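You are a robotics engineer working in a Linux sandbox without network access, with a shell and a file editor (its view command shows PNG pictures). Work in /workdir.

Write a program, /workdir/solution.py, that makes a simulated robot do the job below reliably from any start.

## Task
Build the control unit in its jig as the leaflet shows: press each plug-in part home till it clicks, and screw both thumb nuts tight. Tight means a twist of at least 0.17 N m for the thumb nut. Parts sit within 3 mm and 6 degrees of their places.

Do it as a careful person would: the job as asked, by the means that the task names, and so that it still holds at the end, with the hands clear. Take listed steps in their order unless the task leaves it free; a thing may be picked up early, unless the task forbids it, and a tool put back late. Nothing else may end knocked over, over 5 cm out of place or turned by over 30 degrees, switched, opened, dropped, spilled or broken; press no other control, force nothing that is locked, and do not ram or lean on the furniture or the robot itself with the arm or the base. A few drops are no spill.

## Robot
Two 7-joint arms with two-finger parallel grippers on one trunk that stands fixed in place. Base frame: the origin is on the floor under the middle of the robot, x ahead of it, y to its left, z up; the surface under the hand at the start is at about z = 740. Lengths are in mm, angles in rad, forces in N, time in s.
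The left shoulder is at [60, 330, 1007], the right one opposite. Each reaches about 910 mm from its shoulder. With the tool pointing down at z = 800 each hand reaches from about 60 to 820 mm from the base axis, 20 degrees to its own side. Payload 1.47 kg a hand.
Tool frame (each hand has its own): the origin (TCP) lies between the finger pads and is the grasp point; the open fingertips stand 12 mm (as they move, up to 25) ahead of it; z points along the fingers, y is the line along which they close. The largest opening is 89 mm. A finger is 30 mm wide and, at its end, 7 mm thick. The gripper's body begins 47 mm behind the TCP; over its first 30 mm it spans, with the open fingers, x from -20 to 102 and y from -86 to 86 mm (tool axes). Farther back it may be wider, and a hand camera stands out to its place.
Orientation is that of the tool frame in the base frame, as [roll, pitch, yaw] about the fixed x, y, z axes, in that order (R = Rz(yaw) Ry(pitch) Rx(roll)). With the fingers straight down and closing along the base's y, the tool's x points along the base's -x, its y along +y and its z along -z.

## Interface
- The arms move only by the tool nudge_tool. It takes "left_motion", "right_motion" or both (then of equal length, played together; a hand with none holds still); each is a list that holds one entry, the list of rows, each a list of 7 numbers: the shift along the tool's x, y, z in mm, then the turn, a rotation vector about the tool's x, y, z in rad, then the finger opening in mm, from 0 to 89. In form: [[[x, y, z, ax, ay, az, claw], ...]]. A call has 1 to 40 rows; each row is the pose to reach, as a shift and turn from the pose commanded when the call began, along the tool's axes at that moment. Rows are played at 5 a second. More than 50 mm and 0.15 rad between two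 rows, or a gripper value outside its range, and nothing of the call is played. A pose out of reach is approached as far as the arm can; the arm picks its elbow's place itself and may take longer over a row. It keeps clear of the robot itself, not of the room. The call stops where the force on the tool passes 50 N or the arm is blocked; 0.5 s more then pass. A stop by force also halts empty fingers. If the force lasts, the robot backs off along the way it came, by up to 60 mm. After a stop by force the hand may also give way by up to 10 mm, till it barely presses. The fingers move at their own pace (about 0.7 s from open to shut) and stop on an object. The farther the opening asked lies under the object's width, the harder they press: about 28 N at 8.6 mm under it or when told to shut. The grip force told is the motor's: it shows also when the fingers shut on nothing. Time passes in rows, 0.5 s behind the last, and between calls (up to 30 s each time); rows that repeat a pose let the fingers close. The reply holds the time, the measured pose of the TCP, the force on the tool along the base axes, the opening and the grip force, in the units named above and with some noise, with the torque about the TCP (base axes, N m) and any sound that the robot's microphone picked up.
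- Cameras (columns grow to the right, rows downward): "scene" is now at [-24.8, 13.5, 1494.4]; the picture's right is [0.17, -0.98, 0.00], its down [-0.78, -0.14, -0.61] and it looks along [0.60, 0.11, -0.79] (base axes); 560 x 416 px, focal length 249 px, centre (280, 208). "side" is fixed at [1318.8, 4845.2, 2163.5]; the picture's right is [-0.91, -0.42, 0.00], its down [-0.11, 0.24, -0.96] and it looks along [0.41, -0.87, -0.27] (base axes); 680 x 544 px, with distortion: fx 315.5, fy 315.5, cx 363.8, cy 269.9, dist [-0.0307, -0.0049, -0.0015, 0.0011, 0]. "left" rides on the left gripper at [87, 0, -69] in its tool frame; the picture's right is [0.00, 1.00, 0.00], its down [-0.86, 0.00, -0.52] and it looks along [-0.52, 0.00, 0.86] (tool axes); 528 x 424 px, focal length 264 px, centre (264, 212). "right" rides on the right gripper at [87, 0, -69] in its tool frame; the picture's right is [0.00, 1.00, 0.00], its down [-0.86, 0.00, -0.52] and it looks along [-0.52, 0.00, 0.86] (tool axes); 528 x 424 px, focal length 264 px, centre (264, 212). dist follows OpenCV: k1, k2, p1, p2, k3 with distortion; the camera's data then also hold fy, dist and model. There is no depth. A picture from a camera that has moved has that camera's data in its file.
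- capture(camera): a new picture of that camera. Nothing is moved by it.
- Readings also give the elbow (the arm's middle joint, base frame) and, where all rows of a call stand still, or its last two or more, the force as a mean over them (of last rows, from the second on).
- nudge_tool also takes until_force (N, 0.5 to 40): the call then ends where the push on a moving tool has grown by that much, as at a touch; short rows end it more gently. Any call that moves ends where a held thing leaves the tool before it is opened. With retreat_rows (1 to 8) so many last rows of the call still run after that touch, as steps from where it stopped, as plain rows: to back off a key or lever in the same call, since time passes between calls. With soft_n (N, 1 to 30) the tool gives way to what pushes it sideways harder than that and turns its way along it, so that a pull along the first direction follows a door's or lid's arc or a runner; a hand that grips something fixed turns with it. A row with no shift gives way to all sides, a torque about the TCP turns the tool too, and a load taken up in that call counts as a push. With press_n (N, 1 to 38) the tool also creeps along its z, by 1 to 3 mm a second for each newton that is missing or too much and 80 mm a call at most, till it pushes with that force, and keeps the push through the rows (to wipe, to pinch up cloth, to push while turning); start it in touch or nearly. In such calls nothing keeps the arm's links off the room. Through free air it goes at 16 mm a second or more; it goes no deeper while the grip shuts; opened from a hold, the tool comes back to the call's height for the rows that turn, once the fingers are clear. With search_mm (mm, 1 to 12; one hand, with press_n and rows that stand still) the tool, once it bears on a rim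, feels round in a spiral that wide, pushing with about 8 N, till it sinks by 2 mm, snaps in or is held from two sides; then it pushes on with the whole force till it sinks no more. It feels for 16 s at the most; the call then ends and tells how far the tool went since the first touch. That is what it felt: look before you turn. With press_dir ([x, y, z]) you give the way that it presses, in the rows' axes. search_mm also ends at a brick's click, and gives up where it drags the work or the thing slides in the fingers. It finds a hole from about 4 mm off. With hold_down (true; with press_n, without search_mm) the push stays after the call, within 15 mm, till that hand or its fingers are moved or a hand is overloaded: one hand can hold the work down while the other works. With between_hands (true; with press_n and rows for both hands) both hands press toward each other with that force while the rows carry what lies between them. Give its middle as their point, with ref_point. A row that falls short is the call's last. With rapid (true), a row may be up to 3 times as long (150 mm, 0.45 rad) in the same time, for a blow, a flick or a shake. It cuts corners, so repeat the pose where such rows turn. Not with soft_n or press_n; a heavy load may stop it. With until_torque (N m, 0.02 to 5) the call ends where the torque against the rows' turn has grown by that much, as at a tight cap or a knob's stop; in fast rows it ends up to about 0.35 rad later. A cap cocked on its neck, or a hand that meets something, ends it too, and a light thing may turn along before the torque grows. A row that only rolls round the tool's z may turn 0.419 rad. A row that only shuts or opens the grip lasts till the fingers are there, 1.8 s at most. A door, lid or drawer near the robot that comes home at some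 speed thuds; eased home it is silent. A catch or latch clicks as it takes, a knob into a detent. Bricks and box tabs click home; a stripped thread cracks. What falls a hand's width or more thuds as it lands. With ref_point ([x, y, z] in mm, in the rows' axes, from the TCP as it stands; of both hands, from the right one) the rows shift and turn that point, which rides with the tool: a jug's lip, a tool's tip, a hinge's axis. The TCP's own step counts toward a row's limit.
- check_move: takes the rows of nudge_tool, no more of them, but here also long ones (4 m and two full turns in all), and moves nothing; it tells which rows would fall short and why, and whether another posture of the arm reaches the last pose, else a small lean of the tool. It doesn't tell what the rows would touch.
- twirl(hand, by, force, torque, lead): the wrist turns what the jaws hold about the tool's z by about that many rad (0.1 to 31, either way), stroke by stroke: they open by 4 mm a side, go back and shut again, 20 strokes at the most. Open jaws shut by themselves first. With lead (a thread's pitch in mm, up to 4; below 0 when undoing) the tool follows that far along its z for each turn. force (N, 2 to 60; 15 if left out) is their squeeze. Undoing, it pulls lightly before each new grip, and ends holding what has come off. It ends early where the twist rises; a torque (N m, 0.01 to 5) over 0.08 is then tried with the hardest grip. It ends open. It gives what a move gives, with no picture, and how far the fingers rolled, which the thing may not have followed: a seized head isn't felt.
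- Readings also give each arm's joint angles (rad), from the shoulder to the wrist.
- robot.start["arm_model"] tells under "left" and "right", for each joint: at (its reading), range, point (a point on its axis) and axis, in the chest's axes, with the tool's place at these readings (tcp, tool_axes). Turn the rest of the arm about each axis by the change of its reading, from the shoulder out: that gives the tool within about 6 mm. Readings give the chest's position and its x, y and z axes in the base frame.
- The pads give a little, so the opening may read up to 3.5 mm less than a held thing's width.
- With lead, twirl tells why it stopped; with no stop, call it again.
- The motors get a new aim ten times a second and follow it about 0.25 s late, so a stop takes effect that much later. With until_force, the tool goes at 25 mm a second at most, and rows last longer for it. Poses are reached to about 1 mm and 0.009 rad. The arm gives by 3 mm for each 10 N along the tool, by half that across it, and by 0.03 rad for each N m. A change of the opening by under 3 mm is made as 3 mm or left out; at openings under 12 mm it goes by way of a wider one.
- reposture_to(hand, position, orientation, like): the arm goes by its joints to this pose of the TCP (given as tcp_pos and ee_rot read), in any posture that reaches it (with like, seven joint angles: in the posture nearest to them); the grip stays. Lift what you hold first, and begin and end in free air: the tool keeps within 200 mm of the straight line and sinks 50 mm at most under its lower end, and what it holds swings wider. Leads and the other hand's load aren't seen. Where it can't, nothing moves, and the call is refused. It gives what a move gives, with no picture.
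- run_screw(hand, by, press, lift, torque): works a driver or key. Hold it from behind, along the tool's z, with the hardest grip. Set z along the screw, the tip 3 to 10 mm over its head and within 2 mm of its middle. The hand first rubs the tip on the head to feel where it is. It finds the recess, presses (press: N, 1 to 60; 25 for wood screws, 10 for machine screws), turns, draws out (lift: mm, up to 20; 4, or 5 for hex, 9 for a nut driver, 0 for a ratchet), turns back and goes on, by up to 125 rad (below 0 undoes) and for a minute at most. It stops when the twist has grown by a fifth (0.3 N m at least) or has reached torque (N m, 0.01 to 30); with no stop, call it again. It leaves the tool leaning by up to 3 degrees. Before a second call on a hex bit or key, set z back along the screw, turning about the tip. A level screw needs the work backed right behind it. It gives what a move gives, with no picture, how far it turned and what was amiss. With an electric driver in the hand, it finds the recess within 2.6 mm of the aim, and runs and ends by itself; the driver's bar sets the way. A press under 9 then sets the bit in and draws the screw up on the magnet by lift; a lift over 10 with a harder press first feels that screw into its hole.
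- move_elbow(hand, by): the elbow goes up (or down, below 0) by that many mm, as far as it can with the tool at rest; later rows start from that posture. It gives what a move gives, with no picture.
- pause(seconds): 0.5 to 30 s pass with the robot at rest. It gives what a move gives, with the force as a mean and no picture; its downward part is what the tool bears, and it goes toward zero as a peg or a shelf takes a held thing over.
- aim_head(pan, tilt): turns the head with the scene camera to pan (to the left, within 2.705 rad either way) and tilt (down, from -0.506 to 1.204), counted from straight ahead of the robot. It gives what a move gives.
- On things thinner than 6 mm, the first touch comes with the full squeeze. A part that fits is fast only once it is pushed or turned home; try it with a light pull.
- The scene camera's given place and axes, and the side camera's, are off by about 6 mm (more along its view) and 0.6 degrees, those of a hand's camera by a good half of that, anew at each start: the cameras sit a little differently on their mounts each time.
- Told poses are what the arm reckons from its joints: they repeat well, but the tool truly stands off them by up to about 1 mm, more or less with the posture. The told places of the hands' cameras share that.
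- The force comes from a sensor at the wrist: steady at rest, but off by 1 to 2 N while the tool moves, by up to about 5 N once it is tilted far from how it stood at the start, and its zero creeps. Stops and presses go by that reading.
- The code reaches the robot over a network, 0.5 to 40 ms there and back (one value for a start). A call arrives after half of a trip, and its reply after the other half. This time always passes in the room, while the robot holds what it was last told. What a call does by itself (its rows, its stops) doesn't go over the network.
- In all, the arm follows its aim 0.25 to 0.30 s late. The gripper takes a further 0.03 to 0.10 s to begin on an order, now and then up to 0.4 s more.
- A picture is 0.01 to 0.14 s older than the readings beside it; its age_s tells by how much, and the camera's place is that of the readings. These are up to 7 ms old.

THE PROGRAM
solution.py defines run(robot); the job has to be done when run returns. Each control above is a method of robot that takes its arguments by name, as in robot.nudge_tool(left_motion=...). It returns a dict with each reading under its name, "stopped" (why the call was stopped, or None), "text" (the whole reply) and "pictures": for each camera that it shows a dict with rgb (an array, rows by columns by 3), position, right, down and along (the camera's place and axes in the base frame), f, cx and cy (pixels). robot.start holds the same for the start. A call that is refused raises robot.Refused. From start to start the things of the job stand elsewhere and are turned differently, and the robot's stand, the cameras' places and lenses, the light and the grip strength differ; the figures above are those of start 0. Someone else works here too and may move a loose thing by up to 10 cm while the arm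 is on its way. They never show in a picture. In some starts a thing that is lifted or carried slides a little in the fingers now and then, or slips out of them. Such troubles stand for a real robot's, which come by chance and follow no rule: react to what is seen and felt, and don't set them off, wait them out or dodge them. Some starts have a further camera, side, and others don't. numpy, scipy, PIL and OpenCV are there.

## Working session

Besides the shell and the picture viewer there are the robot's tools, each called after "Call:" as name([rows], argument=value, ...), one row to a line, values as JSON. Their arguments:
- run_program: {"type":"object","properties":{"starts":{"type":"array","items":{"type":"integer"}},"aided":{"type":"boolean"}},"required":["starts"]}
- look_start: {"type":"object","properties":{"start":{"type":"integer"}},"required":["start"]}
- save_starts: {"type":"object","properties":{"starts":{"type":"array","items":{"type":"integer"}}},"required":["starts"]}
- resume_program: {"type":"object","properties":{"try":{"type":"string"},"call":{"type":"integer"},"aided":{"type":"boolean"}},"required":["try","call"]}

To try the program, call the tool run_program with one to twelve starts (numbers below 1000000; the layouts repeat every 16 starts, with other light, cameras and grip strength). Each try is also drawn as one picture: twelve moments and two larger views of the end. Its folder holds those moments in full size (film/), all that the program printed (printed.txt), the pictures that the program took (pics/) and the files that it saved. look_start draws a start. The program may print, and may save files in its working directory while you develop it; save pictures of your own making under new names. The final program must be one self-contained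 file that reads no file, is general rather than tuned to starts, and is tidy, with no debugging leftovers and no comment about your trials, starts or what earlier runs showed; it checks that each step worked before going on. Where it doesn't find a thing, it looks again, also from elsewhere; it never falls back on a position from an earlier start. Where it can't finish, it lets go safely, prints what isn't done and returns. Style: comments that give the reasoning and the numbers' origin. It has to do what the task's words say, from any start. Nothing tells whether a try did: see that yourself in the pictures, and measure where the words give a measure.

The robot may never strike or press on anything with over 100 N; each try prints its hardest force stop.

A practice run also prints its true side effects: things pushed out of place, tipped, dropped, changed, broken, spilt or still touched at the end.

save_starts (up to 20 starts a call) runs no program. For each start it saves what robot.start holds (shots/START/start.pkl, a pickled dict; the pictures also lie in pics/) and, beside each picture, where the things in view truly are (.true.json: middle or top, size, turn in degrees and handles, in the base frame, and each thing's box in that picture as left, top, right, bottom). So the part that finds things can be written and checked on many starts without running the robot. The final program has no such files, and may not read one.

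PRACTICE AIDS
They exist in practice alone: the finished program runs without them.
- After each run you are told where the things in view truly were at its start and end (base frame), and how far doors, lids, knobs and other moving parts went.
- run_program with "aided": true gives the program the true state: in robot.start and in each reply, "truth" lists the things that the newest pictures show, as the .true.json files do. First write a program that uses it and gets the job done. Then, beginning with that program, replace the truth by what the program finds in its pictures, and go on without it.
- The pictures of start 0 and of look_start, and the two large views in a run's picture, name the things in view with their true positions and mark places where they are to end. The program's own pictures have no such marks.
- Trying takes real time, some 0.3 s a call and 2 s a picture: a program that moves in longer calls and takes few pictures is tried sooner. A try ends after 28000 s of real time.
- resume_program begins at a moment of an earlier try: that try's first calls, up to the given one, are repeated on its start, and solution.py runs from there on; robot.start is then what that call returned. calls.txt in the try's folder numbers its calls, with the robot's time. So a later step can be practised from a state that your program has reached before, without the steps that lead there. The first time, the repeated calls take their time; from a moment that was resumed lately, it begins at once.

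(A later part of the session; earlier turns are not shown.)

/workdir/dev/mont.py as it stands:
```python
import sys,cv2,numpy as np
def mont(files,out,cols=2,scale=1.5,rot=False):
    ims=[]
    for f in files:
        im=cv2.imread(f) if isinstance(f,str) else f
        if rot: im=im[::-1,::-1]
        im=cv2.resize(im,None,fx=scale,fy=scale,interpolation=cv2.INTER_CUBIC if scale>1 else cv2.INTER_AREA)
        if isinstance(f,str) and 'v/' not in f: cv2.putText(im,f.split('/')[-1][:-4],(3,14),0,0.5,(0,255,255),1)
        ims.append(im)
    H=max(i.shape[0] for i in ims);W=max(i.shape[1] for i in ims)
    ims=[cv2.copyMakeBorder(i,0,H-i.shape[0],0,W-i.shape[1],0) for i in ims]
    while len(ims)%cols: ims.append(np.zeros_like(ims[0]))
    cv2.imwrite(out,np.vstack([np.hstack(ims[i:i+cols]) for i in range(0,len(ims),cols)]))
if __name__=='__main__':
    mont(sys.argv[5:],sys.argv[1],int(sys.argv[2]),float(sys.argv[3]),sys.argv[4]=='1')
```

Call:
run_program(starts=[48,49,50,51,52,53,54,55], aided=true)

```text
start 48: the program ran to its end; ended at 1271 s after 852 calls; force stops 0; side effects: none; picture: runs/017_start48/film.png
truly, at the start (base frame, mm): copper block middle [724.0, 120.0, 744.0], turned -114.0 degrees; power board middle [527.0, 569.0, 752.0], turned -99.0 degrees; unit cover middle [747.0, 615.0, 769.0], turned -73.0 degrees; white spacer middle [453.0, -157.0, 746.0], turned 174.0 degrees; white spacer middle [738.0, 170.0, 761.0], turned 84.0 degrees; black relay middle [412.0, 326.0, 754.0], turned 117.0 degrees; orange relay middle [703.0, -208.0, 754.0], turned 108.0 degrees; black relay middle [676.0, -38.0, 759.0], turned 0.0 degrees; black relay middle [569.0, -142.0, 758.0], turned -84.0 degrees; yellow fuse middle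 [442.0, 111.0, 748.0], turned -170.0 degrees; red fuse middle [515.0, 15.0, 748.0], turned -168.0 degrees; green fuse middle [668.0, 286.0, 746.0], turned 0.0 degrees; blue fuse middle [386.0, -21.0, 742.0], turned -173.0 degrees; bus link middle [468.0, -192.0, 746.0], turned 100.0 degrees; bus link middle [711.0, 235.0, 746.0], turned -138.0 degrees; logic module middle [402.0, 28.0, 744.0], turned 112.0 degrees
truly, at the end (base frame, mm): power board middle [561.0, 299.0, 772.0], turned -90.0 degrees; unit cover middle [747.0, 615.0, 769.0], turned -73.0 degrees; white spacer middle [453.0, -157.0, 746.0], turned 174.0 degrees; white spacer middle [738.0, 170.0, 761.0], turned 84.0 degrees; black relay middle [609.0, 276.0, 780.0], turned -90.0 degrees; orange relay middle [609.0, 322.0, 780.0], turned -90.0 degrees; black relay middle [609.0, 368.0, 780.0], turned -89.0 degrees; black relay middle [609.0, 230.0, 780.0], turned -90.0 degrees; green fuse middle [673.0, 287.0, 742.0], turned 72.0 degrees; bus link middle [468.0, -192.0, 746.0], turned 100.0 degrees; bus link middle [711.0, 235.0, 746.0], turned -138.0 degrees; logic module middle [563.0, 253.0, 780.0], turned 90.0 degrees; thumb nut middle [377.0, 124.0, 747.0], turned 126.0 degrees; blue capacitor middle [563.0, 327.0, 778.0], turned -129.0 degrees; thumb nut middle [427.0, 181.0, 747.0], turned 66.0 degrees; unit case middle [555.0, 300.0, 781.0], turned -90.0 degrees
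ct(job=job,cfg=cfg))
    ~~~~^^^^^^^^^^^^^^^^^^^^^^^^^^^^^^^^^^^^^^^^^^^^^^^^^^^^^^^^^^^^^^^^^^^^^^^^^^^^
  File "<string>", line 8, in <module>
  File "solution.py", line 1955, in do
    raise Trouble(f"the {step.kind.name} couldn't be fitted")
<run_path>.Trouble: the green fuse couldn't be fitted
done 11

start 49: the program ran to its end; ended at 1872 s after 1076 calls; force stops 0; side effects: none; picture: runs/017_start49/film.png
truly, at the start (base frame, mm): copper block middle [737.0, -53.0, 747.0], turned 150.0 degrees; power board middle [571.0, 632.0, 752.0], turned -175.0 degrees; unit cover middle [811.0, 587.0, 769.0], turned 57.0 degrees; white spacer middle [484.0, 256.0, 761.0], turned -18.0 degrees; white spacer middle [740.0, 195.0, 761.0], turned 68.0 degrees; black relay middle [436.0, 206.0, 754.0], turned -57.0 degrees; orange relay middle [484.0, 70.0, 760.0], turned 159.0 degrees; black relay middle [643.0, -195.0, 754.0], turned -68.0 degrees; black relay middle [656.0, -112.0, 760.0], turned -120.0 degrees; yellow fuse middle [819.0, -31.0, 742.0], turned 63.0 degrees; red fuse middle [475.0, 152.0, 742.0], turned -110.0 degrees; green fuse middle [469.0, 113.0, 742.0], turned -5.0 degrees; blue fuse middle [448.0, -88.0, 742.0], turned 50.0 degrees; bus link middle [475.0, 325.0, 746.0], turned -73.0 degrees; bus link middle [770.0, 327.0, 746.0], turned -24.0 degrees; logic module middle [467.0, 0.0, 749.0], turned -41.0 degrees
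truly, at the end (base frame, mm): power board middle [610.0, 250.0, 772.0], turned -90.0 degrees; unit cover middle [610.0, 250.0, 795.0], turned -91.0 degrees; thumb nut middle [615.0, 166.0, 813.0], turned 61.0 degrees; thumb nut middle [615.0, 334.0, 813.0], turned -158.0 degrees
done 20

start 50: the program ran to its end; ended at 958 s after 625 calls; force stops 0; side effects: cu relay0 is still touched; picture: runs/017_start50/film.png
truly, at the start (base frame, mm): copper block middle [677.0, 54.0, 744.0], turned 7.0 degrees; power board middle [457.0, 603.0, 752.0], turned -120.0 degrees; unit cover middle [759.0, 534.0, 769.0], turned 111.0 degrees; white spacer middle [461.0, -155.0, 767.0], turned 106.0 degrees; white spacer middle [620.0, 175.0, 761.0], turned -100.0 degrees; black relay middle [663.0, 244.0, 754.0], turned 102.0 degrees; orange relay middle [482.0, -205.0, 760.0], turned -114.0 degrees; black relay middle [577.0, -112.0, 760.0], turned 118.0 degrees; black relay middle [793.0, -129.0, 754.0], turned -56.0 degrees; yellow fuse middle [391.0, 51.0, 742.0], turned 102.0 degrees; red fuse middle [326.0, -104.0, 742.0], turned 80.0 degrees; green fuse middle [710.0, -43.0, 742.0], turned -153.0 degrees; blue fuse middle [412.0, -109.0, 757.0], turned -90.0 degrees; bus link middle [368.0, 118.0, 746.0], turned -80.0 degrees; bus link middle [353.0, 170.0, 746.0], turned -106.0 degrees; logic module middle [595.0, 35.0, 749.0], turned -92.0 degrees
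truly, at the end (base frame, mm): power board middle [510.0, 200.0, 772.0], turned -90.0 degrees; unit cover middle [759.0, 534.0, 769.0], turned 111.0 degrees; white spacer middle [411.0, -277.0, 746.0], turned -51.0 degrees; black relay middle [498.0, -290.0, 778.0], turned -85.0 degrees; orange relay middle [557.0, 223.0, 780.0], turned -90.0 degrees; black relay middle [557.0, 269.0, 780.0], turned -90.0 degrees; black relay middle [824.0, -61.0, 756.0], turned -94.0 degrees; yellow fuse middle [391.0, 51.0, 742.0], turned 102.0 degrees; blue fuse middle [412.0, -109.0, 757.0], turned -90.0 degrees; bus link middle [368.0, 118.0, 746.0], turned -80.0 degrees; bus link middle [353.0, 170.0, 746.0], turned -106.0 degrees; logic module middle [512.0, 153.0, 780.0], turned 90.0 degrees; thumb nut middle [436.0, 38.0, 748.0], turned 123.0 degrees; unit parts holder middle [500.0, -100.0, 748.0], turned -90.0 degrees; unit case middle [504.0, 200.0, 781.0], turned -90.0 degrees
t(job=job,cfg=cfg))
    ~~~~^^^^^^^^^^^^^^^^^^^^^^^^^^^^^^^^^^^^^^^^^^^^^^^^^^^^^^^^^^^^^^^^^^^^^^^^^^^^
  File "<string>", line 8, in <module>
  File "solution.py", line 1955, in do
    raise Trouble(f"the {step.kind.name} couldn't be fitted")
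<run_path>.Trouble: the black relay couldn't be fitted
done 7

start 51: the program ran to its end; ended at 2321 s after 1429 calls; force stops 0; side effects: none; picture: runs/017_start51/film.png
truly, at the start (base frame, mm): copper block middle [697.0, 126.0, 744.0], turned -179.0 degrees; power board middle [399.0, 532.0, 752.0], turned 82.0 degrees; unit cover middle [618.0, 595.0, 769.0], turned 121.0 degrees; white spacer middle [613.0, 20.0, 767.0], turned 31.0 degrees; white spacer middle [599.0, -233.0, 761.0], turned -103.0 degrees; black relay middle [368.0, 224.0, 754.0], turned 152.0 degrees; orange relay middle [568.0, 97.0, 757.0], turned 72.0 degrees; black relay middle [695.0, 322.0, 754.0], turned 46.0 degrees; black relay middle [631.0, 333.0, 756.0], turned 3.0 degrees; yellow fuse middle [381.0, -113.0, 748.0], turned -175.0 degrees; red fuse middle [571.0, 45.0, 748.0], turned -63.0 degrees; green fuse middle [562.0, -23.0, 748.0], turned -40.0 degrees; blue fuse middle [368.0, 341.0, 742.0], turned 177.0 degrees; bus link middle [370.0, 169.0, 746.0], turned 129.0 degrees; bus link middle [343.0, 15.0, 746.0], turned 156.0 degrees; logic module middle [462.0, -278.0, 744.0], turned 140.0 degrees
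truly, at the end (base frame, mm): power board middle [511.0, 249.0, 772.0], turned -90.0 degrees; unit cover middle [509.0, 249.0, 795.0], turned -90.0 degrees; thumb nut middle [515.0, 166.0, 813.0], turned 179.0 degrees; thumb nut middle [515.0, 334.0, 813.0], turned 105.0 degrees; unit case middle [505.0, 250.0, 781.0], turned -90.0 degrees
done 20

start 52: the program ran to its end; ended at 824 s after 552 calls; force stops 0; side effects: cu relay3 is still touched; picture: runs/017_start52/film.png
truly, at the start (base frame, mm): copper block middle [641.0, -270.0, 750.0], turned -81.0 degrees; power board middle [481.0, 448.0, 752.0], turned -85.0 degrees; unit cover middle [695.0, 517.0, 769.0], turned 168.0 degrees; white spacer middle [498.0, -352.0, 761.0], turned -52.0 degrees; white spacer middle [397.0, 163.0, 761.0], turned 82.0 degrees; black relay middle [412.0, -163.0, 757.0], turned 180.0 degrees; orange relay middle [749.0, -146.0, 754.0], turned -4.0 degrees; black relay middle [396.0, 70.0, 754.0], turned -103.0 degrees; black relay middle [552.0, -272.0, 760.0], turned -75.0 degrees; yellow fuse middle [424.0, 2.0, 742.0], turned 46.0 degrees; red fuse middle [406.0, 268.0, 742.0], turned -79.0 degrees; green fuse middle [646.0, -344.0, 742.0], turned 16.0 degrees; blue fuse middle [398.0, -288.0, 742.0], turned 157.0 degrees; bus link middle [537.0, -84.0, 752.0], turned -114.0 degrees; bus link middle [731.0, 95.0, 746.0], turned -39.0 degrees; logic module middle [741.0, -223.0, 744.0], turned 53.0 degrees
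truly, at the end (base frame, mm): power board middle [560.0, 150.0, 772.0], turned -90.0 degrees; unit cover middle [695.0, 517.0, 769.0], turned 168.0 degrees; white spacer middle [498.0, -352.0, 761.0], turned -52.0 degrees; white spacer middle [397.0, 163.0, 761.0], turned 82.0 degrees; black relay middle [607.0, 220.0, 781.0], turned -91.0 degrees; orange relay middle [607.0, 173.0, 780.0], turned -90.0 degrees; black relay middle [608.0, 128.0, 780.0], turned -90.0 degrees; black relay middle [499.0, -224.0, 784.0], turned 176.0 degrees; red fuse middle [406.0, 268.0, 742.0], turned -79.0 degrees; green fuse middle [646.0, -344.0, 742.0], turned 16.0 degrees; blue fuse middle [398.0, -288.0, 742.0], turned 157.0 degrees; bus link middle [537.0, -84.0, 752.0], turned -118.0 degrees; bus link middle [731.0, 95.0, 746.0], turned -39.0 degrees; logic module middle [562.0, 104.0, 780.0], turned -90.0 degrees; blue capacitor middle [562.0, 178.0, 778.0], turned 11.0 degrees; thumb nut middle [403.0, -61.0, 747.0], turned 155.0 degrees
t(job=job,cfg=cfg))
    ~~~~^^^^^^^^^^^^^^^^^^^^^^^^^^^^^^^^^^^^^^^^^^^^^^^^^^^^^^^^^^^^^^^^^^^^^^^^^^^^
  File "<string>", line 8, in <module>
  File "solution.py", line 1955, in do
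    raise Trouble(f"the {step.kind.name} couldn't be fitted")
<run_path>.Trouble: the black relay couldn't be fitted
done 8

start 53: the program ran to its end; ended at 1547 s after 1026 calls; force stops 1, the hardest at 50 N; side effects: cu fuse3 is still touched; picture: runs/017_start53/film.png
truly, at the start (base frame, mm): copper block middle [470.0, -140.0, 748.0], turned 84.0 degrees; power board middle [565.0, 540.0, 752.0], turned -78.0 degrees; unit cover middle [779.0, 522.0, 769.0], turned -4.0 degrees; white spacer middle [766.0, 95.0, 761.0], turned 12.0 degrees; white spacer middle [448.0, 150.0, 761.0], turned 5.0 degrees; black relay middle [732.0, 206.0, 754.0], turned -163.0 degrees; orange relay middle [576.0, -188.0, 758.0], turned -96.0 degrees; black relay middle [532.0, -190.0, 758.0], turned -92.0 degrees; black relay middle [740.0, -229.0, 754.0], turned 163.0 degrees; yellow fuse middle [811.0, -132.0, 742.0], turned -123.0 degrees; red fuse middle [444.0, 68.0, 742.0], turned 23.0 degrees; green fuse middle [804.0, -6.0, 742.0], turned -55.0 degrees; blue fuse middle [557.0, 94.0, 742.0], turned 39.0 degrees; bus link middle [829.0, -66.0, 746.0], turned -120.0 degrees; bus link middle [468.0, -234.0, 746.0], turned -154.0 degrees; logic module middle [450.0, 227.0, 744.0], turned 152.0 degrees
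truly, at the end (base frame, mm): power board middle [609.0, 251.0, 772.0], turned -90.0 degrees; unit cover middle [779.0, 522.0, 769.0], turned -4.0 degrees; white spacer middle [448.0, 150.0, 761.0], turned 5.0 degrees; black relay middle [657.0, 182.0, 780.0], turned -90.0 degrees; orange relay middle [657.0, 274.0, 780.0], turned -90.0 degrees; black relay middle [658.0, 320.0, 780.0], turned -90.0 degrees; black relay middle [658.0, 228.0, 780.0], turned 90.0 degrees; blue fuse middle [622.0, 103.0, 742.0], turned -7.0 degrees; bus link middle [468.0, -234.0, 746.0], turned -154.0 degrees; logic module middle [612.0, 204.0, 780.0], turned 90.0 degrees; thumb nut middle [532.0, -87.0, 753.0], turned -82.0 degrees; unit case middle [605.0, 250.0, 781.0], turned -90.0 degrees; unit parts holder middle [600.0, -51.0, 748.0], turned -90.0 degrees; leaflet middle [967.0, 183.0, 873.0], turned -90.0 degrees
ict(job=job,cfg=cfg))
    ~~~~^^^^^^^^^^^^^^^^^^^^^^^^^^^^^^^^^^^^^^^^^^^^^^^^^^^^^^^^^^^^^^^^^^^^^^^^^^^^
  File "<string>", line 8, in <module>
  File "solution.py", line 1955, in do
    raise Trouble(f"the {step.kind.name} couldn't be fitted")
<run_path>.Trouble: the blue fuse couldn't be fitted
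done 12

start 54: the program ran to its end; ended at 2633 s after 1540 calls; force stops 2, the hardest at 70 N; side effects: none; picture: runs/017_start54/film.png
truly, at the start (base frame, mm): copper block middle [604.0, -146.0, 750.0], turned -4.0 degrees; power board middle [531.0, 513.0, 752.0], turned -92.0 degrees; unit cover middle [792.0, 471.0, 769.0], turned -79.0 degrees; white spacer middle [344.0, 159.0, 761.0], turned -161.0 degrees; white spacer middle [378.0, 211.0, 761.0], turned -91.0 degrees; black relay middle [487.0, -326.0, 754.0], turned 68.0 degrees; orange relay middle [352.0, -43.0, 754.0], turned -85.0 degrees; black relay middle [682.0, -94.0, 754.0], turned 48.0 degrees; black relay middle [690.0, 176.0, 754.0], turned 128.0 degrees; yellow fuse middle [488.0, -88.0, 748.0], turned 86.0 degrees; red fuse middle [622.0, 266.0, 742.0], turned -128.0 degrees; green fuse middle [344.0, 31.0, 742.0], turned 29.0 degrees; blue fuse middle [396.0, -95.0, 748.0], turned 24.0 degrees; bus link middle [591.0, -313.0, 746.0], turned -4.0 degrees; bus link middle [455.0, -275.0, 746.0], turned 75.0 degrees; logic module middle [381.0, -135.0, 750.0], turned 178.0 degrees
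truly, at the end (base frame, mm): power board middle [510.0, 200.0, 772.0], turned -90.0 degrees; unit cover middle [510.0, 200.0, 795.0], turned -90.0 degrees; thumb nut middle [515.0, 116.0, 813.0], turned -169.0 degrees; thumb nut middle [515.0, 284.0, 813.0], turned -28.0 degrees; unit case middle [504.0, 200.0, 781.0], turned -90.0 degrees
done 20

start 55: the program ran to its end; ended at 1903 s after 1097 calls; force stops 0; side effects: none; picture: runs/017_start55/film.png
truly, at the start (base frame, mm): copper block middle [668.0, -248.0, 750.0], turned -55.0 degrees; power board middle [458.0, 490.0, 752.0], turned -96.0 degrees; unit cover middle [661.0, 483.0, 769.0], turned 180.0 degrees; white spacer middle [652.0, -195.0, 767.0], turned 140.0 degrees; white spacer middle [589.0, -143.0, 767.0], turned -104.0 degrees; black relay middle [385.0, -155.0, 754.0], turned 44.0 degrees; orange relay middle [538.0, -231.0, 760.0], turned -94.0 degrees; black relay middle [704.0, 53.0, 754.0], turned 164.0 degrees; black relay middle [726.0, -231.0, 754.0], turned 98.0 degrees; yellow fuse middle [490.0, -42.0, 748.0], turned 19.0 degrees; red fuse middle [410.0, 45.0, 742.0], turned 25.0 degrees; green fuse middle [398.0, -207.0, 742.0], turned 117.0 degrees; blue fuse middle [408.0, -39.0, 742.0], turned -137.0 degrees; bus link middle [521.0, -357.0, 746.0], turned 71.0 degrees; bus link middle [464.0, -237.0, 757.0], turned 116.0 degrees; logic module middle [642.0, -132.0, 750.0], turned -53.0 degrees
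truly, at the end (base frame, mm): unit cover middle [560.0, 149.0, 795.0], turned -91.0 degrees; thumb nut middle [565.0, 234.0, 813.0], turned 80.0 degrees; thumb nut middle [565.0, 66.0, 813.0], turned -38.0 degrees
done 20
```

```bash
cd /workdir; cat > dev/tr <<'EOF'
#!/bin/bash
# troubles of a run with call numbers
for d in /workdir/runs/$1_start${2:-*}; do echo "== $(basename $d)"; awk '/^\[[0-9]+\]/{n=$1; next} /^(Traceback|  |real|<run|solution)/{next} {print n, substr($0,1,130)}' $d/log.txt | head -${3:-40}; done
EOF
chmod +x dev/tr; dev/tr 017
```

```text
== 017_start48
[130] logic module: the right hand didn't get the logic module
[146] logic module: the right hand didn't get the logic module
[254] capacitor: the right arm stopped: stopped (right hand): the held thing left the tool; the commanded pose is now the measured one
[737] green fuse: the left hand didn't get the green fuse
[755] green fuse: the left hand didn't get the green fuse
[771] green fuse: the green fuse is no longer where it was
[784] green fuse: the left hand didn't get the green fuse
[800] green fuse: the left hand didn't get the green fuse
[816] green fuse: the left hand didn't get the green fuse
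[832] green fuse: the left hand didn't get the green fuse
[849] green fuse: the left hand didn't get the green fuse
== 017_start49
[587] red fuse: the right hand didn't get the red fuse
[936] spacer: it doesn't go down into its place
[969] cover: the left arm stopped: stopped in row 4 (left hand): the arm was blocked; the commanded pose is now the measured one
== 017_start50
[175] capacitor: the capacitor is no longer where it was
[418] black relay: the right arm stopped: stopped in row 4 (right hand): the held thing left the tool; the commanded pose is now the mea
[468] black relay: the left arm stopped: stopped in row 2 (left hand): the held thing left the tool; the commanded pose is now the measu
[468] black relay: no hand can get at the black relay
[534] black relay: it isn't home
[548] black relay: the left arm stopped: stopped in row 3 (left hand): the held thing left the tool; the commanded pose is now the measu
[601] black relay: the left hand didn't get the black relay
[624] black relay: there is no room to set the black relay down
[624] black relay: there is no room to set the black relay down
== 017_start51
[576] red fuse: the right hand didn't get the red fuse
[596] red fuse: the right hand didn't get the red fuse
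[681] green fuse: the green fuse is no longer where it was
[694] green fuse: the green fuse is no longer where it was
[726] green fuse: the green fuse is no longer where it was
[767] green fuse: the green fuse is no longer where it was
[796] green fuse: the green fuse is no longer where it was
[826] green fuse: the green fuse is no longer where it was
[875] blue fuse: reposture_to was refused: it found no way there; nothing moved
[1054] bus link: it isn't home
[1149] bus link: the left hand didn't get the bus link
[1212] bus link: it isn't home
[1390] thumb nut: the thumb nut is no longer where it was
== 017_start52
[150] logic module: the right arm stopped: stopped (right hand): the held thing left the tool; the commanded pose is now the measured on
[457] black relay: the right arm stopped: stopped (left hand): the held thing left the tool; the commanded pose is now the measured one
[530] black relay: the right arm stopped: stopped (right hand): the held thing left the tool; the commanded pose is now the measured one
[551] black relay: there is no room to set the black relay down
[551] black relay: there is no room to set the black relay down
[551] black relay: there is no room to set the black relay down
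[551] black relay: there is no room to set the black relay down
[551] black relay: there is no room to set the black relay down
[551] black relay: there is no room to set the black relay down
[551] black relay: there is no room to set the black relay down
== 017_start53
[89] copper block: it doesn't go down into its place
[121] power board: the power board is no longer where it was
[153] power board: it doesn't go down into its place
[312] capacitor: the capacitor is the wrong way round
[381] black relay: the right arm stopped: stopped (right hand): the held thing left the tool; the commanded pose is now the measured one
[398] black relay: the left arm stopped: stopped (left hand): the held thing left the tool; the commanded pose is now the measured one
[678] yellow fuse: the right arm stopped: stopped (right hand): the held thing left the tool; the commanded pose is now the measured one
[829] green fuse: the left arm stopped: stopped in row 3 (left hand): the held thing left the tool; the commanded pose is now the measur
[915] blue fuse: the left hand didn't get the blue fuse
[930] blue fuse: the left hand didn't get the blue fuse
[942] blue fuse: the left hand didn't get the blue fuse
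[960] blue fuse: the right hand didn't get the blue fuse
[976] blue fuse: the left hand didn't get the blue fuse
[988] blue fuse: the left hand didn't get the blue fuse
[1005] blue fuse: the right hand didn't get the blue fuse
[1023] blue fuse: the left hand didn't get the blue fuse
== 017_start54
[96] copper block: the left arm stopped: stopped in row 8 (left hand): the held thing left the tool; the commanded pose is now the meas
[112] copper block: the left hand didn't get the copper block
[142] copper block: it doesn't go down into its place
[180] power board: the left arm stopped: stopped (left hand): the held thing left the tool; the commanded pose is now the measured one
[199] power board: the left arm stopped: stopped in row 4 (left hand): the held thing left the tool; the commanded pose is now the measu
[240] logic module: the fingers met something on their way to the logic module
[254] logic module: the fingers met something on their way to the logic module
[769] yellow fuse: it isn't home
[851] yellow fuse: it isn't home
[884] yellow fuse: the yellow fuse is no longer where it was
[893] yellow fuse: the yellow fuse is no longer where it was
[994] red fuse: the red fuse is no longer where it was
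[1003] red fuse: the red fuse is no longer where it was
[1142] blue fuse: the right hand didn't get the blue fuse
[1158] blue fuse: the right hand didn't get the blue fuse
[1367] spacer: it doesn't go down into its place
[1378] spacer: it doesn't go down into its place
[1425] thumb nut: the thumb nut is no longer where it was
[1492] thumb nut: the thumb nut is no longer where it was
[1503] thumb nut: the thumb nut is no longer where it was
== 017_start55
[199] capacitor: the right arm stopped: stopped in row 4 (right hand): the held thing left the tool; the commanded pose is now the measu
[539] yellow fuse: the right hand didn't get the yellow fuse
[551] yellow fuse: the right hand didn't get the yellow fuse
[819] bus link: the left hand didn't get the bus link
[973] cover: the left arm stopped: stopped in row 4 (left hand): the held thing left the tool; the commanded pose is now the measured on
```

```bash
cd /workdir; cat dev/lg dev/rp; dev/lg 017_start48 715 790 | cut -c1-200; dev/rp 017_start48 728 740 | cut -c1-220; for s in 48 49 50 51 52 53 54 55; do echo "== $s"; grep -A1 -h 'take .*fuse' runs/017_start$s/log.txt | grep -v '^--' | paste - - | sed -e 's/  */ /g' | cut -c1-190 | grep -v 'cost 0 '; done
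```

```text
#!/bin/bash
# usage: dev/lg RUN from to  : log lines between calls
awk -v a=${2:-0} -v b=${3:-99999} '/^\[[0-9]+\]/{n=substr($1,2)+0} n>=a&&n<=b' /workdir/runs/$1/log.txt | grep -v '^ \|Traceback\| grip \| base$\| refit ' | sed 's/  */ /g; s/\[ /[/g; s/ \]/]/g; s/-0\. /0 /g; s/ 0\. / 0 /g' | cut -c1-${W:-130}
#!/bin/bash
awk -v a=$2 -v b=$3 '$1>=a&&$1<=b' /workdir/runs/$1/replies.txt | grep -v capture | sed "s/nudge_tool //; s/ M=\[[^]]*\]//; s/, 'press_dir': \[[^]]*\]//; s/'stopped': .stopped in //; s/ (\(left\|right\) hand)//; s/the force on the tool changed.*asked;.*got./TOUCH/; s/{} //; s/ {}//; s/'until_force'/uf/; s/, /,/g" | cut -c1-${W:-150}
[715] lowered [0.6 0.4 5.7]
[716] bear 10 {} [0. 0.7 9.4] [518.1 352.4 806.7] 8
[717] bear 18 {} [-0.9 -0.3 17.3] [517.8 352.5 806.5] 8
[718] bear 24 {} [-2.3 1.3 22.9] [517. 352.5 805.7] 8
[719] bear 29 {} [-1.7 0.3 28.5] [516.4 353.1 800.8] 9
[720] bear 1 {} [-1.3 0.2 0.2] [518.1 352.2 801.1] 9
[720] pressed -0.51 True
[723] after red fuse 0.42 [0. -0.4 0.]
[737] take green fuse left cost 7.75 rating 0.73 moved [0 0.5 -1.4] [0 0 0.027]
green fuse: the left hand didn't get the green fuse
[755] take green fuse left cost 10.52 rating 0.3 moved [-0.7 -0.3 1.6] [0 0 -0.001]
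green fuse: the left hand didn't get the green fuse
[771] take green fuse left cost 11.17 rating 0.18 moved [-0.3 -0.2 0.4] [0 0 -0.02]
green fuse: the green fuse is no longer where it was
[784] take green fuse left cost 10.04 rating 0.34 moved [-0.9 0.1 -0.8] [0 0 0.016]
green fuse: the left hand didn't get the green fuse
728 t=1075.6 left 3 p=[649.2,349.3,909.2] F=[0.1,0.1,-0.1] gap=79.6 g=0.0
729 t=1077.4 reposture_to left 0 p=[572.8,234.6,909.7] F=[0.3,0.0,-0.2] gap=79.6 g=0.1
730 t=1079.5 left 4 p=[572.7,233.4,834.8] F=[-0.1,0.1,0.2] gap=79.6 g=0.0
732 t=1084.7 left 3 p=[571.8,233.5,910.1] F=[0.4,0.0,0.1] gap=79.6 g=0.1
733 t=1086.5 reposture_to left 0 p=[647.8,307.4,909.4] F=[0.1,0.2,0.0] gap=79.6 g=0.1
734 t=1087.9 left 4 p=[648.0,306.9,835.0] F=[0.3,0.0,0.3] gap=35.2 g=0.1
736 t=1089.7 left 6 p=[675.3,275.5,785.2] F=[-0.2,0.0,0.0] gap=35.2 g=0.0
738 t=1091.5 left 6 {uf: 6} p=[676.1,279.2,775.2] F=[0.1,0.1,-0.1] gap=35.2 g=0.1
739 t=1092.7 left 1 p=[676.2,278.5,775.7] F=[-0.4,0.2,-0.1] gap=8.8 g=0.0
740 t=1093.8 left 1 p=[676.2,278.5,775.5] F=[-0.3,0.0,0.1] gap=35.6 g=0.1
== 48
[640] take yellow fuse right cost 4.34 rating 0.7 moved [-0.9 0.3 -1.2] [ 0. -0. -0.007]	[642] grip [0.2 0. 0.1] 18.9
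[688] take red fuse right cost 5.0 rating 0.71 moved [-0.6 0.4 -0.6] [ 0. 0. -0.003]	[690] grip [ 0.2 -0. 0.1] 18.9
[737] take green fuse left cost 7.75 rating 0.73 moved [-0. 0.5 -1.4] [-0. 0. 0.027]	green fuse: the left hand didn't get the green fuse
[755] take green fuse left cost 10.52 rating 0.3 moved [-0.7 -0.3 1.6] [-0. 0. -0.001]	green fuse: the left hand didn't get the green fuse
[771] take green fuse left cost 11.17 rating 0.18 moved [-0.3 -0.2 0.4] [-0. 0. -0.02]	green fuse: the green fuse is no longer where it was
[784] take green fuse left cost 10.04 rating 0.34 moved [-0.9 0.1 -0.8] [-0. 0. 0.016]	green fuse: the left hand didn't get the green fuse
[800] take green fuse left cost 8.47 rating 0.63 moved [ 0.4 -0.3 0.7] [-0. 0. -0.01]	green fuse: the left hand didn't get the green fuse
[816] take green fuse left cost 9.79 rating 0.57 moved [-0.5 -0.2 -0.3] [-0. 0. 0.002]	green fuse: the left hand didn't get the green fuse
[832] take green fuse left cost 10.06 rating 0.36 moved [-1.6 0.5 0.4] [ 0. 0. -0.01]	green fuse: the left hand didn't get the green fuse
[849] take green fuse left cost 9.79 rating 0.58 moved [ 0.3 -0.5 -1.4] [ 0. 0. -0.019]	green fuse: the left hand didn't get the green fuse
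== 49
[510] take yellow fuse right cost 4.56 rating 0.95 moved [-1.2 0.4 0.7] [0. 0. 0.003]	[512] grip [-0.5 0. 0.2] 18.7
[533] take yellow fuse right cost 3.98 rating 0.89 moved [-2.3 0.2 2.1] [ 0. 0. -0.003]	[536] grip [-0.3 -0. 0.5] 18.7
[587] take red fuse right cost 5.07 rating 0.57 moved [ 1.5 -1.2 2.2] [-0. 0. 0.002]	red fuse: the right hand didn't get the red fuse
[604] take red fuse right cost 4.36 rating 0.52 moved [-0.3 -0.5 -1. ] [-0. -0. 0.001]	[606] grip [ 0.3 0. -0.1] 18.7
[654] take green fuse right cost 4.06 rating 0.55 moved [-0.6 -0.4 1.4] [ 0. 0. -0.009]	[656] grip [-0. 0. -0.3] 18.7
[700] take blue fuse right cost 1.36 rating 0.67 moved [-0.7 -0.1 -0.1] [-0. -0. -0.006]	[702] grip [-0. 0. 0.2] 18.7
[715] take blue fuse right cost 3.98 rating 0.85 moved [-1.1 0.3 0.5] [-0. -0. -0.011]	[717] grip [ 0.6 -0. -0.4] 18.7
== 50
== 51
[530] take yellow fuse right cost 4.21 rating 0.81 moved [0. 0.8 0. ] [ 0. 0. -0.001]	[532] grip [ 0.6 -0. -0.1] 18.8
[576] take red fuse right cost 4.95 rating 0.76 moved [-0.8 0.8 -0.6] [-0. 0. 0.021]	red fuse: the right hand didn't get the red fuse
[596] take red fuse right cost 5.58 rating 0.71 moved [-1.8 1.1 -0.1] [-0. 0. 0.018]	red fuse: the right hand didn't get the red fuse
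[615] take red fuse left cost 6.97 rating 0.74 moved [-0.6 -0.4 -1.2] [-0. 0. -0.007]	[617] grip [-0.8 -1.8 -0.8] 19.2
[636] take red fuse right cost 3.98 rating 0.82 moved [ 0.1 -0. -0.6] [-0. -0. 0.005]	[638] grip [ 0.1 0. -0.2] 18.8
[681] take green fuse right cost 4.12 rating 0.17 moved [ 0. -0.7 -0.4] [0. 0. 0.006]	green fuse: the green fuse is no longer where it was
[694] take green fuse right cost 4.12 rating 0.16 moved [ 0.2 -0.3 -0.5] [0. 0. 0.003]	green fuse: the green fuse is no longer where it was
[707] take green fuse right cost 3.75 rating 0.77 moved [-0.9 0.9 0. ] [-0. 0. 0.018]	[709] grip [-0. -0. 0.1] 18.8
[726] take green fuse right cost 3.98 rating -0.48 moved [ 0.1 -0. -0.7] [-0. 0. 0.011]	green fuse: the green fuse is no longer where it was
[739] take green fuse right cost 1.35 rating 0.57 moved [ 0.4 0.2 -1.1] [ 0. 0. -0.001]	[741] grip [-0.2 -0. 0.5] 18.8
[755] take green fuse right cost 3.98 rating 0.56 moved [ 0.2 -0.3 0.6] [-0. 0. -0.005]	[757] grip [-0.6 0. 0.9] 18.8
[784] take green fuse right cost 4.02 rating 0.59 moved [-1. 0.3 0.6] [ 0. 0. -0.001]	[786] grip [ 0.4 -0. -0.5] 18.8
[814] take green fuse right cost 4.02 rating 0.68 moved [ 0.1 0.7 -0.3] [-0. -0. 0.001]	[816] grip [0.2 0. 0.1] 18.8
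[843] take green fuse right cost 4.02 rating 0.59 moved [ 0.4 -0.6 -0.5] [ 0. 0. -0.009]	[845] grip [ 0.2 0. -0. ] 19.2
[891] take blue fuse left cost 1.35 rating 0.66 moved [-0. 0.2 -1.3] [-0. 0. 0.003]	[893] grip [-0.4 -0. -0.7] 18.8
[912] take blue fuse right cost 3.98 rating 0.79 moved [-0.4 0.2 0.2] [ 0. -0. 0.001]	[914] grip [-0.2 0. 0. ] 18.8
== 52
== 53
[675] take yellow fuse right cost 4.2 rating 1.0 moved [-0.6 0.3 -1.2] [ 0. -0. -0.002]	[677] grip [-0.6 0. 0.2] 18.8
[695] take yellow fuse right cost 4.24 rating 0.82 moved [-0.1 -0.7 -1.1] [ 0. -0. -0.01]	[697] grip [ 0.5 -0. 0.9] 18.8
[741] take red fuse right cost 4.0 rating 0.86 moved [ 0.1 -0. -0.5] [ 0. -0. 0.006]	[743] grip [-0.3 0. 0.2] 18.8
[792] take green fuse left cost 4.54 rating 0.82 moved [-0.1 -2. -1.2] [ 0. 0. -0.02]	[795] grip [-0.1 -0. 0.6] 18.8
[814] take green fuse right cost 3.98 rating 0.88 moved [ 0.7 -0.2 -1. ] [-0. 0. -0.01]	[816] grip [-0.4 0. 0.2] 18.8
[847] take green fuse left cost 6.96 rating 0.65 moved [-0.9 -0.4 1.1] [-0. 0. 0.014]	[849] grip [ 0.1 -0. 0.7] 19.2
[868] take green fuse right cost 3.98 rating 0.84 moved [ 0.5 0.2 -0.8] [ 0. -0. -0.003]	[870] grip [-0.045 -0. 0.082] 18.8
[915] take blue fuse left cost 7.24 rating 0.59 moved [-1.5 -0.6 1.4] [-0. -0. -0.002]	blue fuse: the left hand didn't get the blue fuse
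[930] take blue fuse left cost 8.19 rating 0.78 moved [-0.2 0.1 0.4] [-0. -0. 0.005]	blue fuse: the left hand didn't get the blue fuse
[942] take blue fuse left cost 6.09 rating 0.87 moved [-0.6 -0.7 0.6] [ 0. -0. 0.006]	blue fuse: the left hand didn't get the blue fuse
[960] take blue fuse right cost 6.75 rating 1.0 moved [-0.6 -0.4 0.3] [-0. 0. -0.001]	blue fuse: the right hand didn't get the blue fuse
[976] take blue fuse left cost 6.1 rating 0.84 moved [ 0.1 -0.5 -0.2] [0. 0. 0.002]	blue fuse: the left hand didn't get the blue fuse
[988] take blue fuse left cost 5.64 rating 0.89 moved [-1.6 -0.8 2.4] [-0. -0. 0.012]	blue fuse: the left hand didn't get the blue fuse
[1005] take blue fuse right cost 3.83 rating 0.75 moved [-0.9 0.8 1.7] [ 0. -0. -0.004]	blue fuse: the right hand didn't get the blue fuse
[1023] take blue fuse left cost 5.18 rating 0.63 moved [ 0.2 -0.6 0.2] [ 0. 0. -0.001]	blue fuse: the left hand didn't get the blue fuse
== 54
[718] take yellow fuse right cost 8.27 rating 0.39 moved [-0.7 0.5 0. ] [-0. 0. -0.011]	[720] grip [ 0.1 -0. 0.2] 18.7
[782] take yellow fuse right cost 4.9 rating 0.72 moved [1.2 0.4 2. ] [ 0. -0. -0.013]	[784] grip [0.2 0. 0.4] 18.7
[801] take yellow fuse right cost 4.01 rating 0.73 moved [ 0.2 -0.7 -0.4] [-0. 0. 0.016]	[803] grip [0.1 0. 0.023] 18.7
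[862] take yellow fuse left cost 8.03 rating 0.87 moved [-1. -1.9 -1. ] [ 0. -0. 0.011]	[865] grip [-0.7 0. 0.2] 18.7
[884] take yellow fuse right cost 4.02 rating 0.14 moved [-0.4 0.3 -0.4] [0. 0. 0.008]	yellow fuse: the yellow fuse is no longer where it was
[893] take yellow fuse right cost 4.02 rating 0.17 moved [ 0.4 0.4 -0.7] [0. 0. 0.]	yellow fuse: the yellow fuse is no longer where it was
[910] take yellow fuse right cost 1.4 rating 0.87 moved [0.6 0.3 0.7] [ 0. -0. -0.013]	[912] grip [ 0.3 -0. 0.3] 18.7
[927] take yellow fuse right cost 4.02 rating 0.76 moved [ 0.6 -0.6 -1.5] [ 0. -0. 0.006]	[929] grip [-0.1 -0. -0.1] 18.7
[973] take red fuse left cost 4.09 rating 0.72 moved [-0.5 0.5 0.3] [ 0. 0. -0.026]	[975] grip [ 0.1 -0. -0.3] 19.2
[994] take red fuse right cost 4.02 rating -0.0 moved [-0.5 0. -0.4] [0. 0. 0.001]	red fuse: the red fuse is no longer where it was
[1003] take red fuse right cost 4.02 rating -0.08 moved [-0.3 0.5 -0.8] [ 0. 0. -0.002]	red fuse: the red fuse is no longer where it was
[1020] take red fuse right cost 1.39 rating 0.45 moved [0.1 0.4 2.2] [ 0. 0. -0.005]	[1022] grip [0.1 0. 0.1] 18.7
[1037] take red fuse right cost 4.02 rating 0.77 moved [ 0.7 -0.5 -1.1] [ 0. 0. -0.003]	[1039] grip [ 0.4 0. -0.5] 18.7
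[1082] take green fuse right cost 4.63 rating 0.54 moved [-0.2 -0.2 0.3] [0. 0. 0.002]	[1084] grip [-0.3 0. 0.3] 18.7
[1142] take blue fuse right cost 3.92 rating 0.63 moved [-0.5 -0.1 -0.7] [-0. -0. -0.001]	blue fuse: the right hand didn't get the blue fuse
[1158] take blue fuse right cost 3.92 rating 0.63 moved [-0.2 -0.1 -0.2] [-0. -0. 0.009]	blue fuse: the right hand didn't get the blue fuse
[1172] take blue fuse right cost 3.49 rating 0.54 moved [ 0.1 0. -1.6] [-0. 0. 0.018]	[1174] grip [-0.4 0. 0.4] 18.7
[1189] take blue fuse right cost 4.02 rating 0.8 moved [-0.4 -0.3 -0.2] [0. 0. 0.005]	[1191] grip [ 0.1 -0. 0.3] 18.7
== 55
[539] take yellow fuse right cost 3.62 rating 0.69 moved [-0.2 -0.3 -0.5] [-0. -0. 0.004]	yellow fuse: the right hand didn't get the yellow fuse
[551] take yellow fuse right cost 3.63 rating 0.68 moved [0.061 0.038 0.081] [ 0. -0. 0.001]	yellow fuse: the right hand didn't get the yellow fuse
[563] take yellow fuse right cost 2.44 rating 0.72 moved [ 0.1 0.1 -1. ] [ 0. -0. 0.002]	[565] grip [ 0.9 0. -0.6] 18.9
[580] take yellow fuse right cost 3.98 rating 0.76 moved [ 0.3 0.2 -0.9] [-0. 0. -0.003]	[582] grip [ 0.4 0. -0.9] 18.9
[626] take red fuse right cost 3.99 rating 0.8 moved [ 0.4 -0.4 -0.7] [-0. -0. 0.012]	[628] grip [-0.2 0. -0.1] 18.9
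[677] take green fuse right cost 4.21 rating 0.54 moved [-1. 0.6 -0. ] [ 0. -0. 0.]	[679] grip [-0.2 -0. 0. ] 18.9
[726] take blue fuse right cost 4.38 rating 0.8 moved [-0.2 -0.2 -1.4] [ 0. -0. 0.006]	[728] grip [ 0.4 -0. 0.5] 18.9
```

```bash
cd /workdir; for d in runs/017_start*; do r=$(basename $d); awk '/^\[[0-9]+\]/{n=substr($1,2)+0; next} /didn.t get/{print n, $1, $2}' $d/log.txt | while read n a b; do echo "$r $n $a $b: $(awk -v a=$n '$1>a&&$1<=a+3' $d/replies.txt | grep -A1 until_force | sed -e 's/.*p=/p=/; s/ M=\[[^]]*\]//; s/, /,/g; s/.stopped.*/STOP/; s/ {}//' | tr '\n' '|')"; done; done | cut -c5-200; cat dev/lib.py | head -60; cat dev/ck.py
```

```text
start48 130 logic module:: p=54.0 g=0.0|p=30.0 g=0.3|
start48 146 logic module:: p=54.0 g=0.0|p=30.0 g=0.3|
start48 737 green fuse:: p=35.2 g=0.1|p=8.8 g=0.0|
start48 755 green fuse:: p=37.6 g=0.1|p=10.4 g=2.9|
start48 784 green fuse:: p=37.6 g=0.1|p=9.2 g=0.0|
start48 800 green fuse:: p=34.8 g=0.1|p=9.6 g=0.1|
start48 816 green fuse:: p=37.6 g=0.1|p=9.6 g=0.4|
start48 832 green fuse:: p=38.0 g=0.1|p=8.1 g=0.0|
start48 849 green fuse:: p=38.4 g=0.1|p=8.8 g=0.0|
start49 587 red fuse:: p=32.8 g=0.0|p=7.9 g=0.0|
start50 601 black relay:: p=42.0 g=0.4|p=34.3 g=27.8|
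start51 576 red fuse:: p=32.9 g=0.0|p=9.6 g=0.0 {STOP|
start51 596 red fuse:: p=27.6 g=0.1|p=7.9 g=0.1 {STOP|
start51 1149 bus link:: p=44.9 g=0.0|p=20.8 g=0.0|
start53 915 blue fuse:: p=35.2 g=0.1|p=8.8 g=0.2|
start53 930 blue fuse:: p=37.2 g=0.1|p=7.9 g=0.0|
start53 942 blue fuse:: p=32.4 g=0.1|p=9.2 g=0.0 {STOP|
start53 960 blue fuse:: p=28.1 g=0.0|p=7.9 g=0.0|
start53 976 blue fuse:: p=32.9 g=0.1|p=7.9 g=0.5|
start53 988 blue fuse:: p=33.1 g=0.0|p=11.2 g=17.0|
start53 1005 blue fuse:: p=28.1 g=0.1|p=8.4 g=0.0|
start53 1023 blue fuse:: p=33.1 g=0.1|p=7.9 g=0.0|
start54 112 copper block:: p=43.7 g=0.3|p=19.5 g=0.0|
start54 1142 blue fuse:: p=35.6 g=0.1|p=21.6 g=27.4|
start54 1158 blue fuse:: p=35.1 g=0.1|p=21.6 g=27.5|
start55 539 yellow fuse:: p=35.6 g=0.2|p=21.7 g=27.8|
start55 551 yellow fuse:: p=35.3 g=0.1|p=9.3 g=1.9|
start55 819 bus link:: p=44.3 g=0.0|p=20.5 g=0.0|
import glob,os,pickle,sys,time,json
for _f in sorted(glob.glob('/workdir/src/*.py')):
    exec(compile(open(_f).read(),_f,'exec'))
sys.path.insert(0,'/workdir/dev')
from mont import mont
np.set_printoptions(suppress=True,precision=2,linewidth=170)
def told_cam(p): return pose(p['position'],Rotation.from_matrix(np.array([p['right'],p['down'],p['along']]).T).as_matrix())
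def told_tool(r,h): return pose(r[h+'_tcp_pos'],Rotation.from_euler('xyz',r[h+'_ee_rot']).as_matrix())
def overlay(view,bodies,centre=None,r=40,out=260,creases=False,gamma=.8,text=None):
    if centre is None: c=view.size/2; rx,ry=view.size/2; s=out/(2*rx)
    else: c=view.pixels(np.asarray(centre,float)); rx=ry=r; s=out/(2*r)
    M=np.array([[s,0,-(c[0]-rx)*s],[0,s,-(c[1]-ry)*s]])
    im=cv2.warpAffine((255*(view.raw[...,::-1]/255.)**gamma).astype(np.uint8),M,(int(2*rx*s),int(2*ry*s)),flags=cv2.INTER_CUBIC)
    for sh,T in bodies:
        P,_,_=outline(sh,T,view,4/s,creases)
        for u in view.pixels(P):
            x,y=np.round(M@[*u,1]).astype(int)
            if 0<=x<im.shape[1]-1 and 0<=y<im.shape[0]: im[y,x:x+1]=(255,0,255) if im[y,x].mean()>110 else (0,255,0)
    if text: cv2.putText(im,text,(2,11),0,0.38,(0,255,255),1)
    return im
def refine_shape(make,p0,groups,creases=False,its=6,reach=(3,2,2,1.5,1.5,1.5),sig=1.0,verbose=True):
    """make(p)->Shape or func(view); groups: list of [T,views,slack]; joint Gauss-Newton on sizes and poses."""
    names=list(p0); p=np.array([p0[k] for k in names],float); pi=p.copy()
    for it in range(its):
        cache={}
        def shapes(v):
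            key=getattr(v,'key',None)
            if key not in cache:
                mk=lambda q:(make(dict(zip(names,q))) if key is None else make(dict(zip(names,q)),key))
                base=mk(p); S=Shape(base); dv=[(np.vstack([c for _,c in mk(p+.01*np.eye(len(p))[i])])-S.points)/.01 for i in range(len(p))]
                cache[key]=S,np.array(dv)
            return cache[key]
        H=np.eye(len(p))/sig**2; g=-(p-pi)/sig**2; sup=[]
        for G in groups:
            T,views,slack=G[:3]
            F=Fit(shapes(views[0])[0],T,views,slack,(reach[it],reach[it]),2.0,creases); G[0]=T=F.T; sup.append(F.support)
            A=[];B=[];O=[];W=[]
            for v in views:
                S,dv=shapes(v); P,N,own=outline(S,T,v,2.0,creases)
                if len(P)<3: continue
                J,o,w=edge_rows(S,T,v,at(T,S.middle),reach[it],2.0,creases)
                L=at(inv(T),P); a,b=S.edges[:,0],S.edges[:,1]; ab=b-a
                t=np.clip(((L@ab.T)-(a*ab).sum(1))/(ab**2).sum(1),0,1)
                d2=(L**2).sum(1)[:,None]-2*L@a.T+(a**2).sum(1)-2*t*((L@ab.T)-(a*ab).sum(1))+t*t*(ab**2).sum(1)
                d2+=((own[:,None]>=0)&(own[:,None]!=S.owners))*9
                e=d2.argmin(1); t=t[np.arange(len(e)),e][:,None]
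                so=np.repeat(np.arange(len(S.corners)),[len(c) for c in S.corners])
                ue,back=np.unique(e,return_inverse=True)
                idx=lambda q:(norm(q[ue][:,None]-S.points)+(so!=S.owners[ue][:,None])).argmin(1)[back]
                D=dv[:,idx(a)]*(1-t)+dv[:,idx(b)]*t
                A.append(np.einsum('knj,nj->nk',D,J[:,:3]@T[:3,:3]));B.append(J);O.append(o);W.append(w/(1+(o/(.4*reach[it]))**2)**2)
            if not A: continue
            A,B,O,W=map(np.concatenate,(A,B,O,W))
            Hb=np.linalg.inv(B.T@(B*W[:,None])+np.diag(1/np.square(slack))); AB=A.T@(B*W[:,None])
            H+=A.T@(A*W[:,None])-AB@Hb@AB.T; g+=A.T@(W*O)-AB@Hb@(B.T@(W*O))
        p+=np.linalg.solve(H,g)*1.3
    sd=np.sqrt(np.diag(np.linalg.inv(H)))
    if verbose: print(' '.join(f'{k}={v:.2f}'+('?' if s>.25 else '') for k,v,s in zip(names,p,sd)),'| support',np.round(sup,2))
    return dict(zip(names,p))
def load_old(run,ba=False):
from lib import *
def load_ck(f):
    R={}
    for k in KINDS+[POWER_BOARD,UNIT_COVER]: R['k'+k.name]=k; R['s'+k.name]=k.shape
    R.update(JIG=JIG,TRAY=TRAY,LEAFLET=LEAFLET,robot=None); R.update({f'st{i}':s for i,s in enumerate(STEPS)})
    class U(pickle.Unpickler):
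        def persistent_load(s,k): return R[k]
        def find_class(s,m,n): return globals()[n] if n in globals() and 'numpy' not in m and 'scipy' not in m else super().find_class(m,n)
    return U(open(glob.glob('/workdir/runs/'+f)[0],'rb')).load()
def run_views(run,a,b,job=None,shade=1.0):
    job=job or load_ck(run+'/ck_*survey*'); gaps={'left':80.,'right':80.}; out=[]
    F=iter(sorted((f[:-4] for f in glob.glob(f'/workdir/runs/{run}/pics/*.png') if '/000_' not in f),key=lambda f:int(f.split('/')[-1].split('_')[0])))
    for l in open(f'/workdir/runs/{run}/replies.txt'):
        w=l.split(); n=int(w[0])
        if w[2]=='REFUSED': continue
        g=l.split('gap=')[1].split()[0]
        if g!='None': gaps[w[3]]=max(0,float(g))
        if w[2]=='capture': f=next(F,None)
        if w[2]=='capture' and a<=n<=b:
            h=w[3]; assert h in f; p=json.load(open(f+'.json')); p['rgb']=cv2.imread(f+'.png')[...,::-1].copy()
            arm=getattr(job,h); tool=told_cam(p)@inv(CAMERA); v=View(p,tool@arm.mount,[(fingers(gaps[h]),tool),(knuckles(gaps[h]),tool)],arm.gain,shade); v.n=n; v.h=h; out.append(v)
    return out
```

```bash
cd /workdir; ls runs/017_start48/v | sed -n '1,12p' | tr '\n' ' '; cat > dev/fails.sh <<'EOF'
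#!/bin/bash
# montage of take pictures before a trouble matching pattern
cd /workdir; F=""; for d in runs/$1_start*; do for n in $(awk -v p="$2" '/^\[[0-9]+\]/{n=substr($1,2)+0; next} $0~p{printf "%04d\n", n}' $d/log.txt); do f=$(ls $d/v/${n}_*${3:-1}.png 2>/dev/null | head -1); F="$F $f"; echo -n "${d##*start}:$n "; done; done; python dev/mont.py v/m.png ${4:-6} ${5:-0.8} 0 $F
EOF
chmod +x dev/fails.sh; dev/fails.sh 017 "didn.t get"
```

```text
0075_take0.png 0075_take1.pkl 0075_take1.png 0085_base0.pkl 0085_base0.png 0090_after0.pkl 0090_after0.png 0101_take0.png 0101_take1.pkl 0101_take1.png 0110_base0.pkl 0110_base0.png 48:0130 48:0146 48:0737 48:0755 48:0784 48:0800 48:0816 48:0832 48:0849 49:0587 50:0601 51:0576 51:0596 51:1149 53:0915 53:0930 53:0942 53:0960 53:0976 53:0988 53:1005 53:1023 54:0112 54:1142 54:1158 55:0539 55:0551 55:0819 
```

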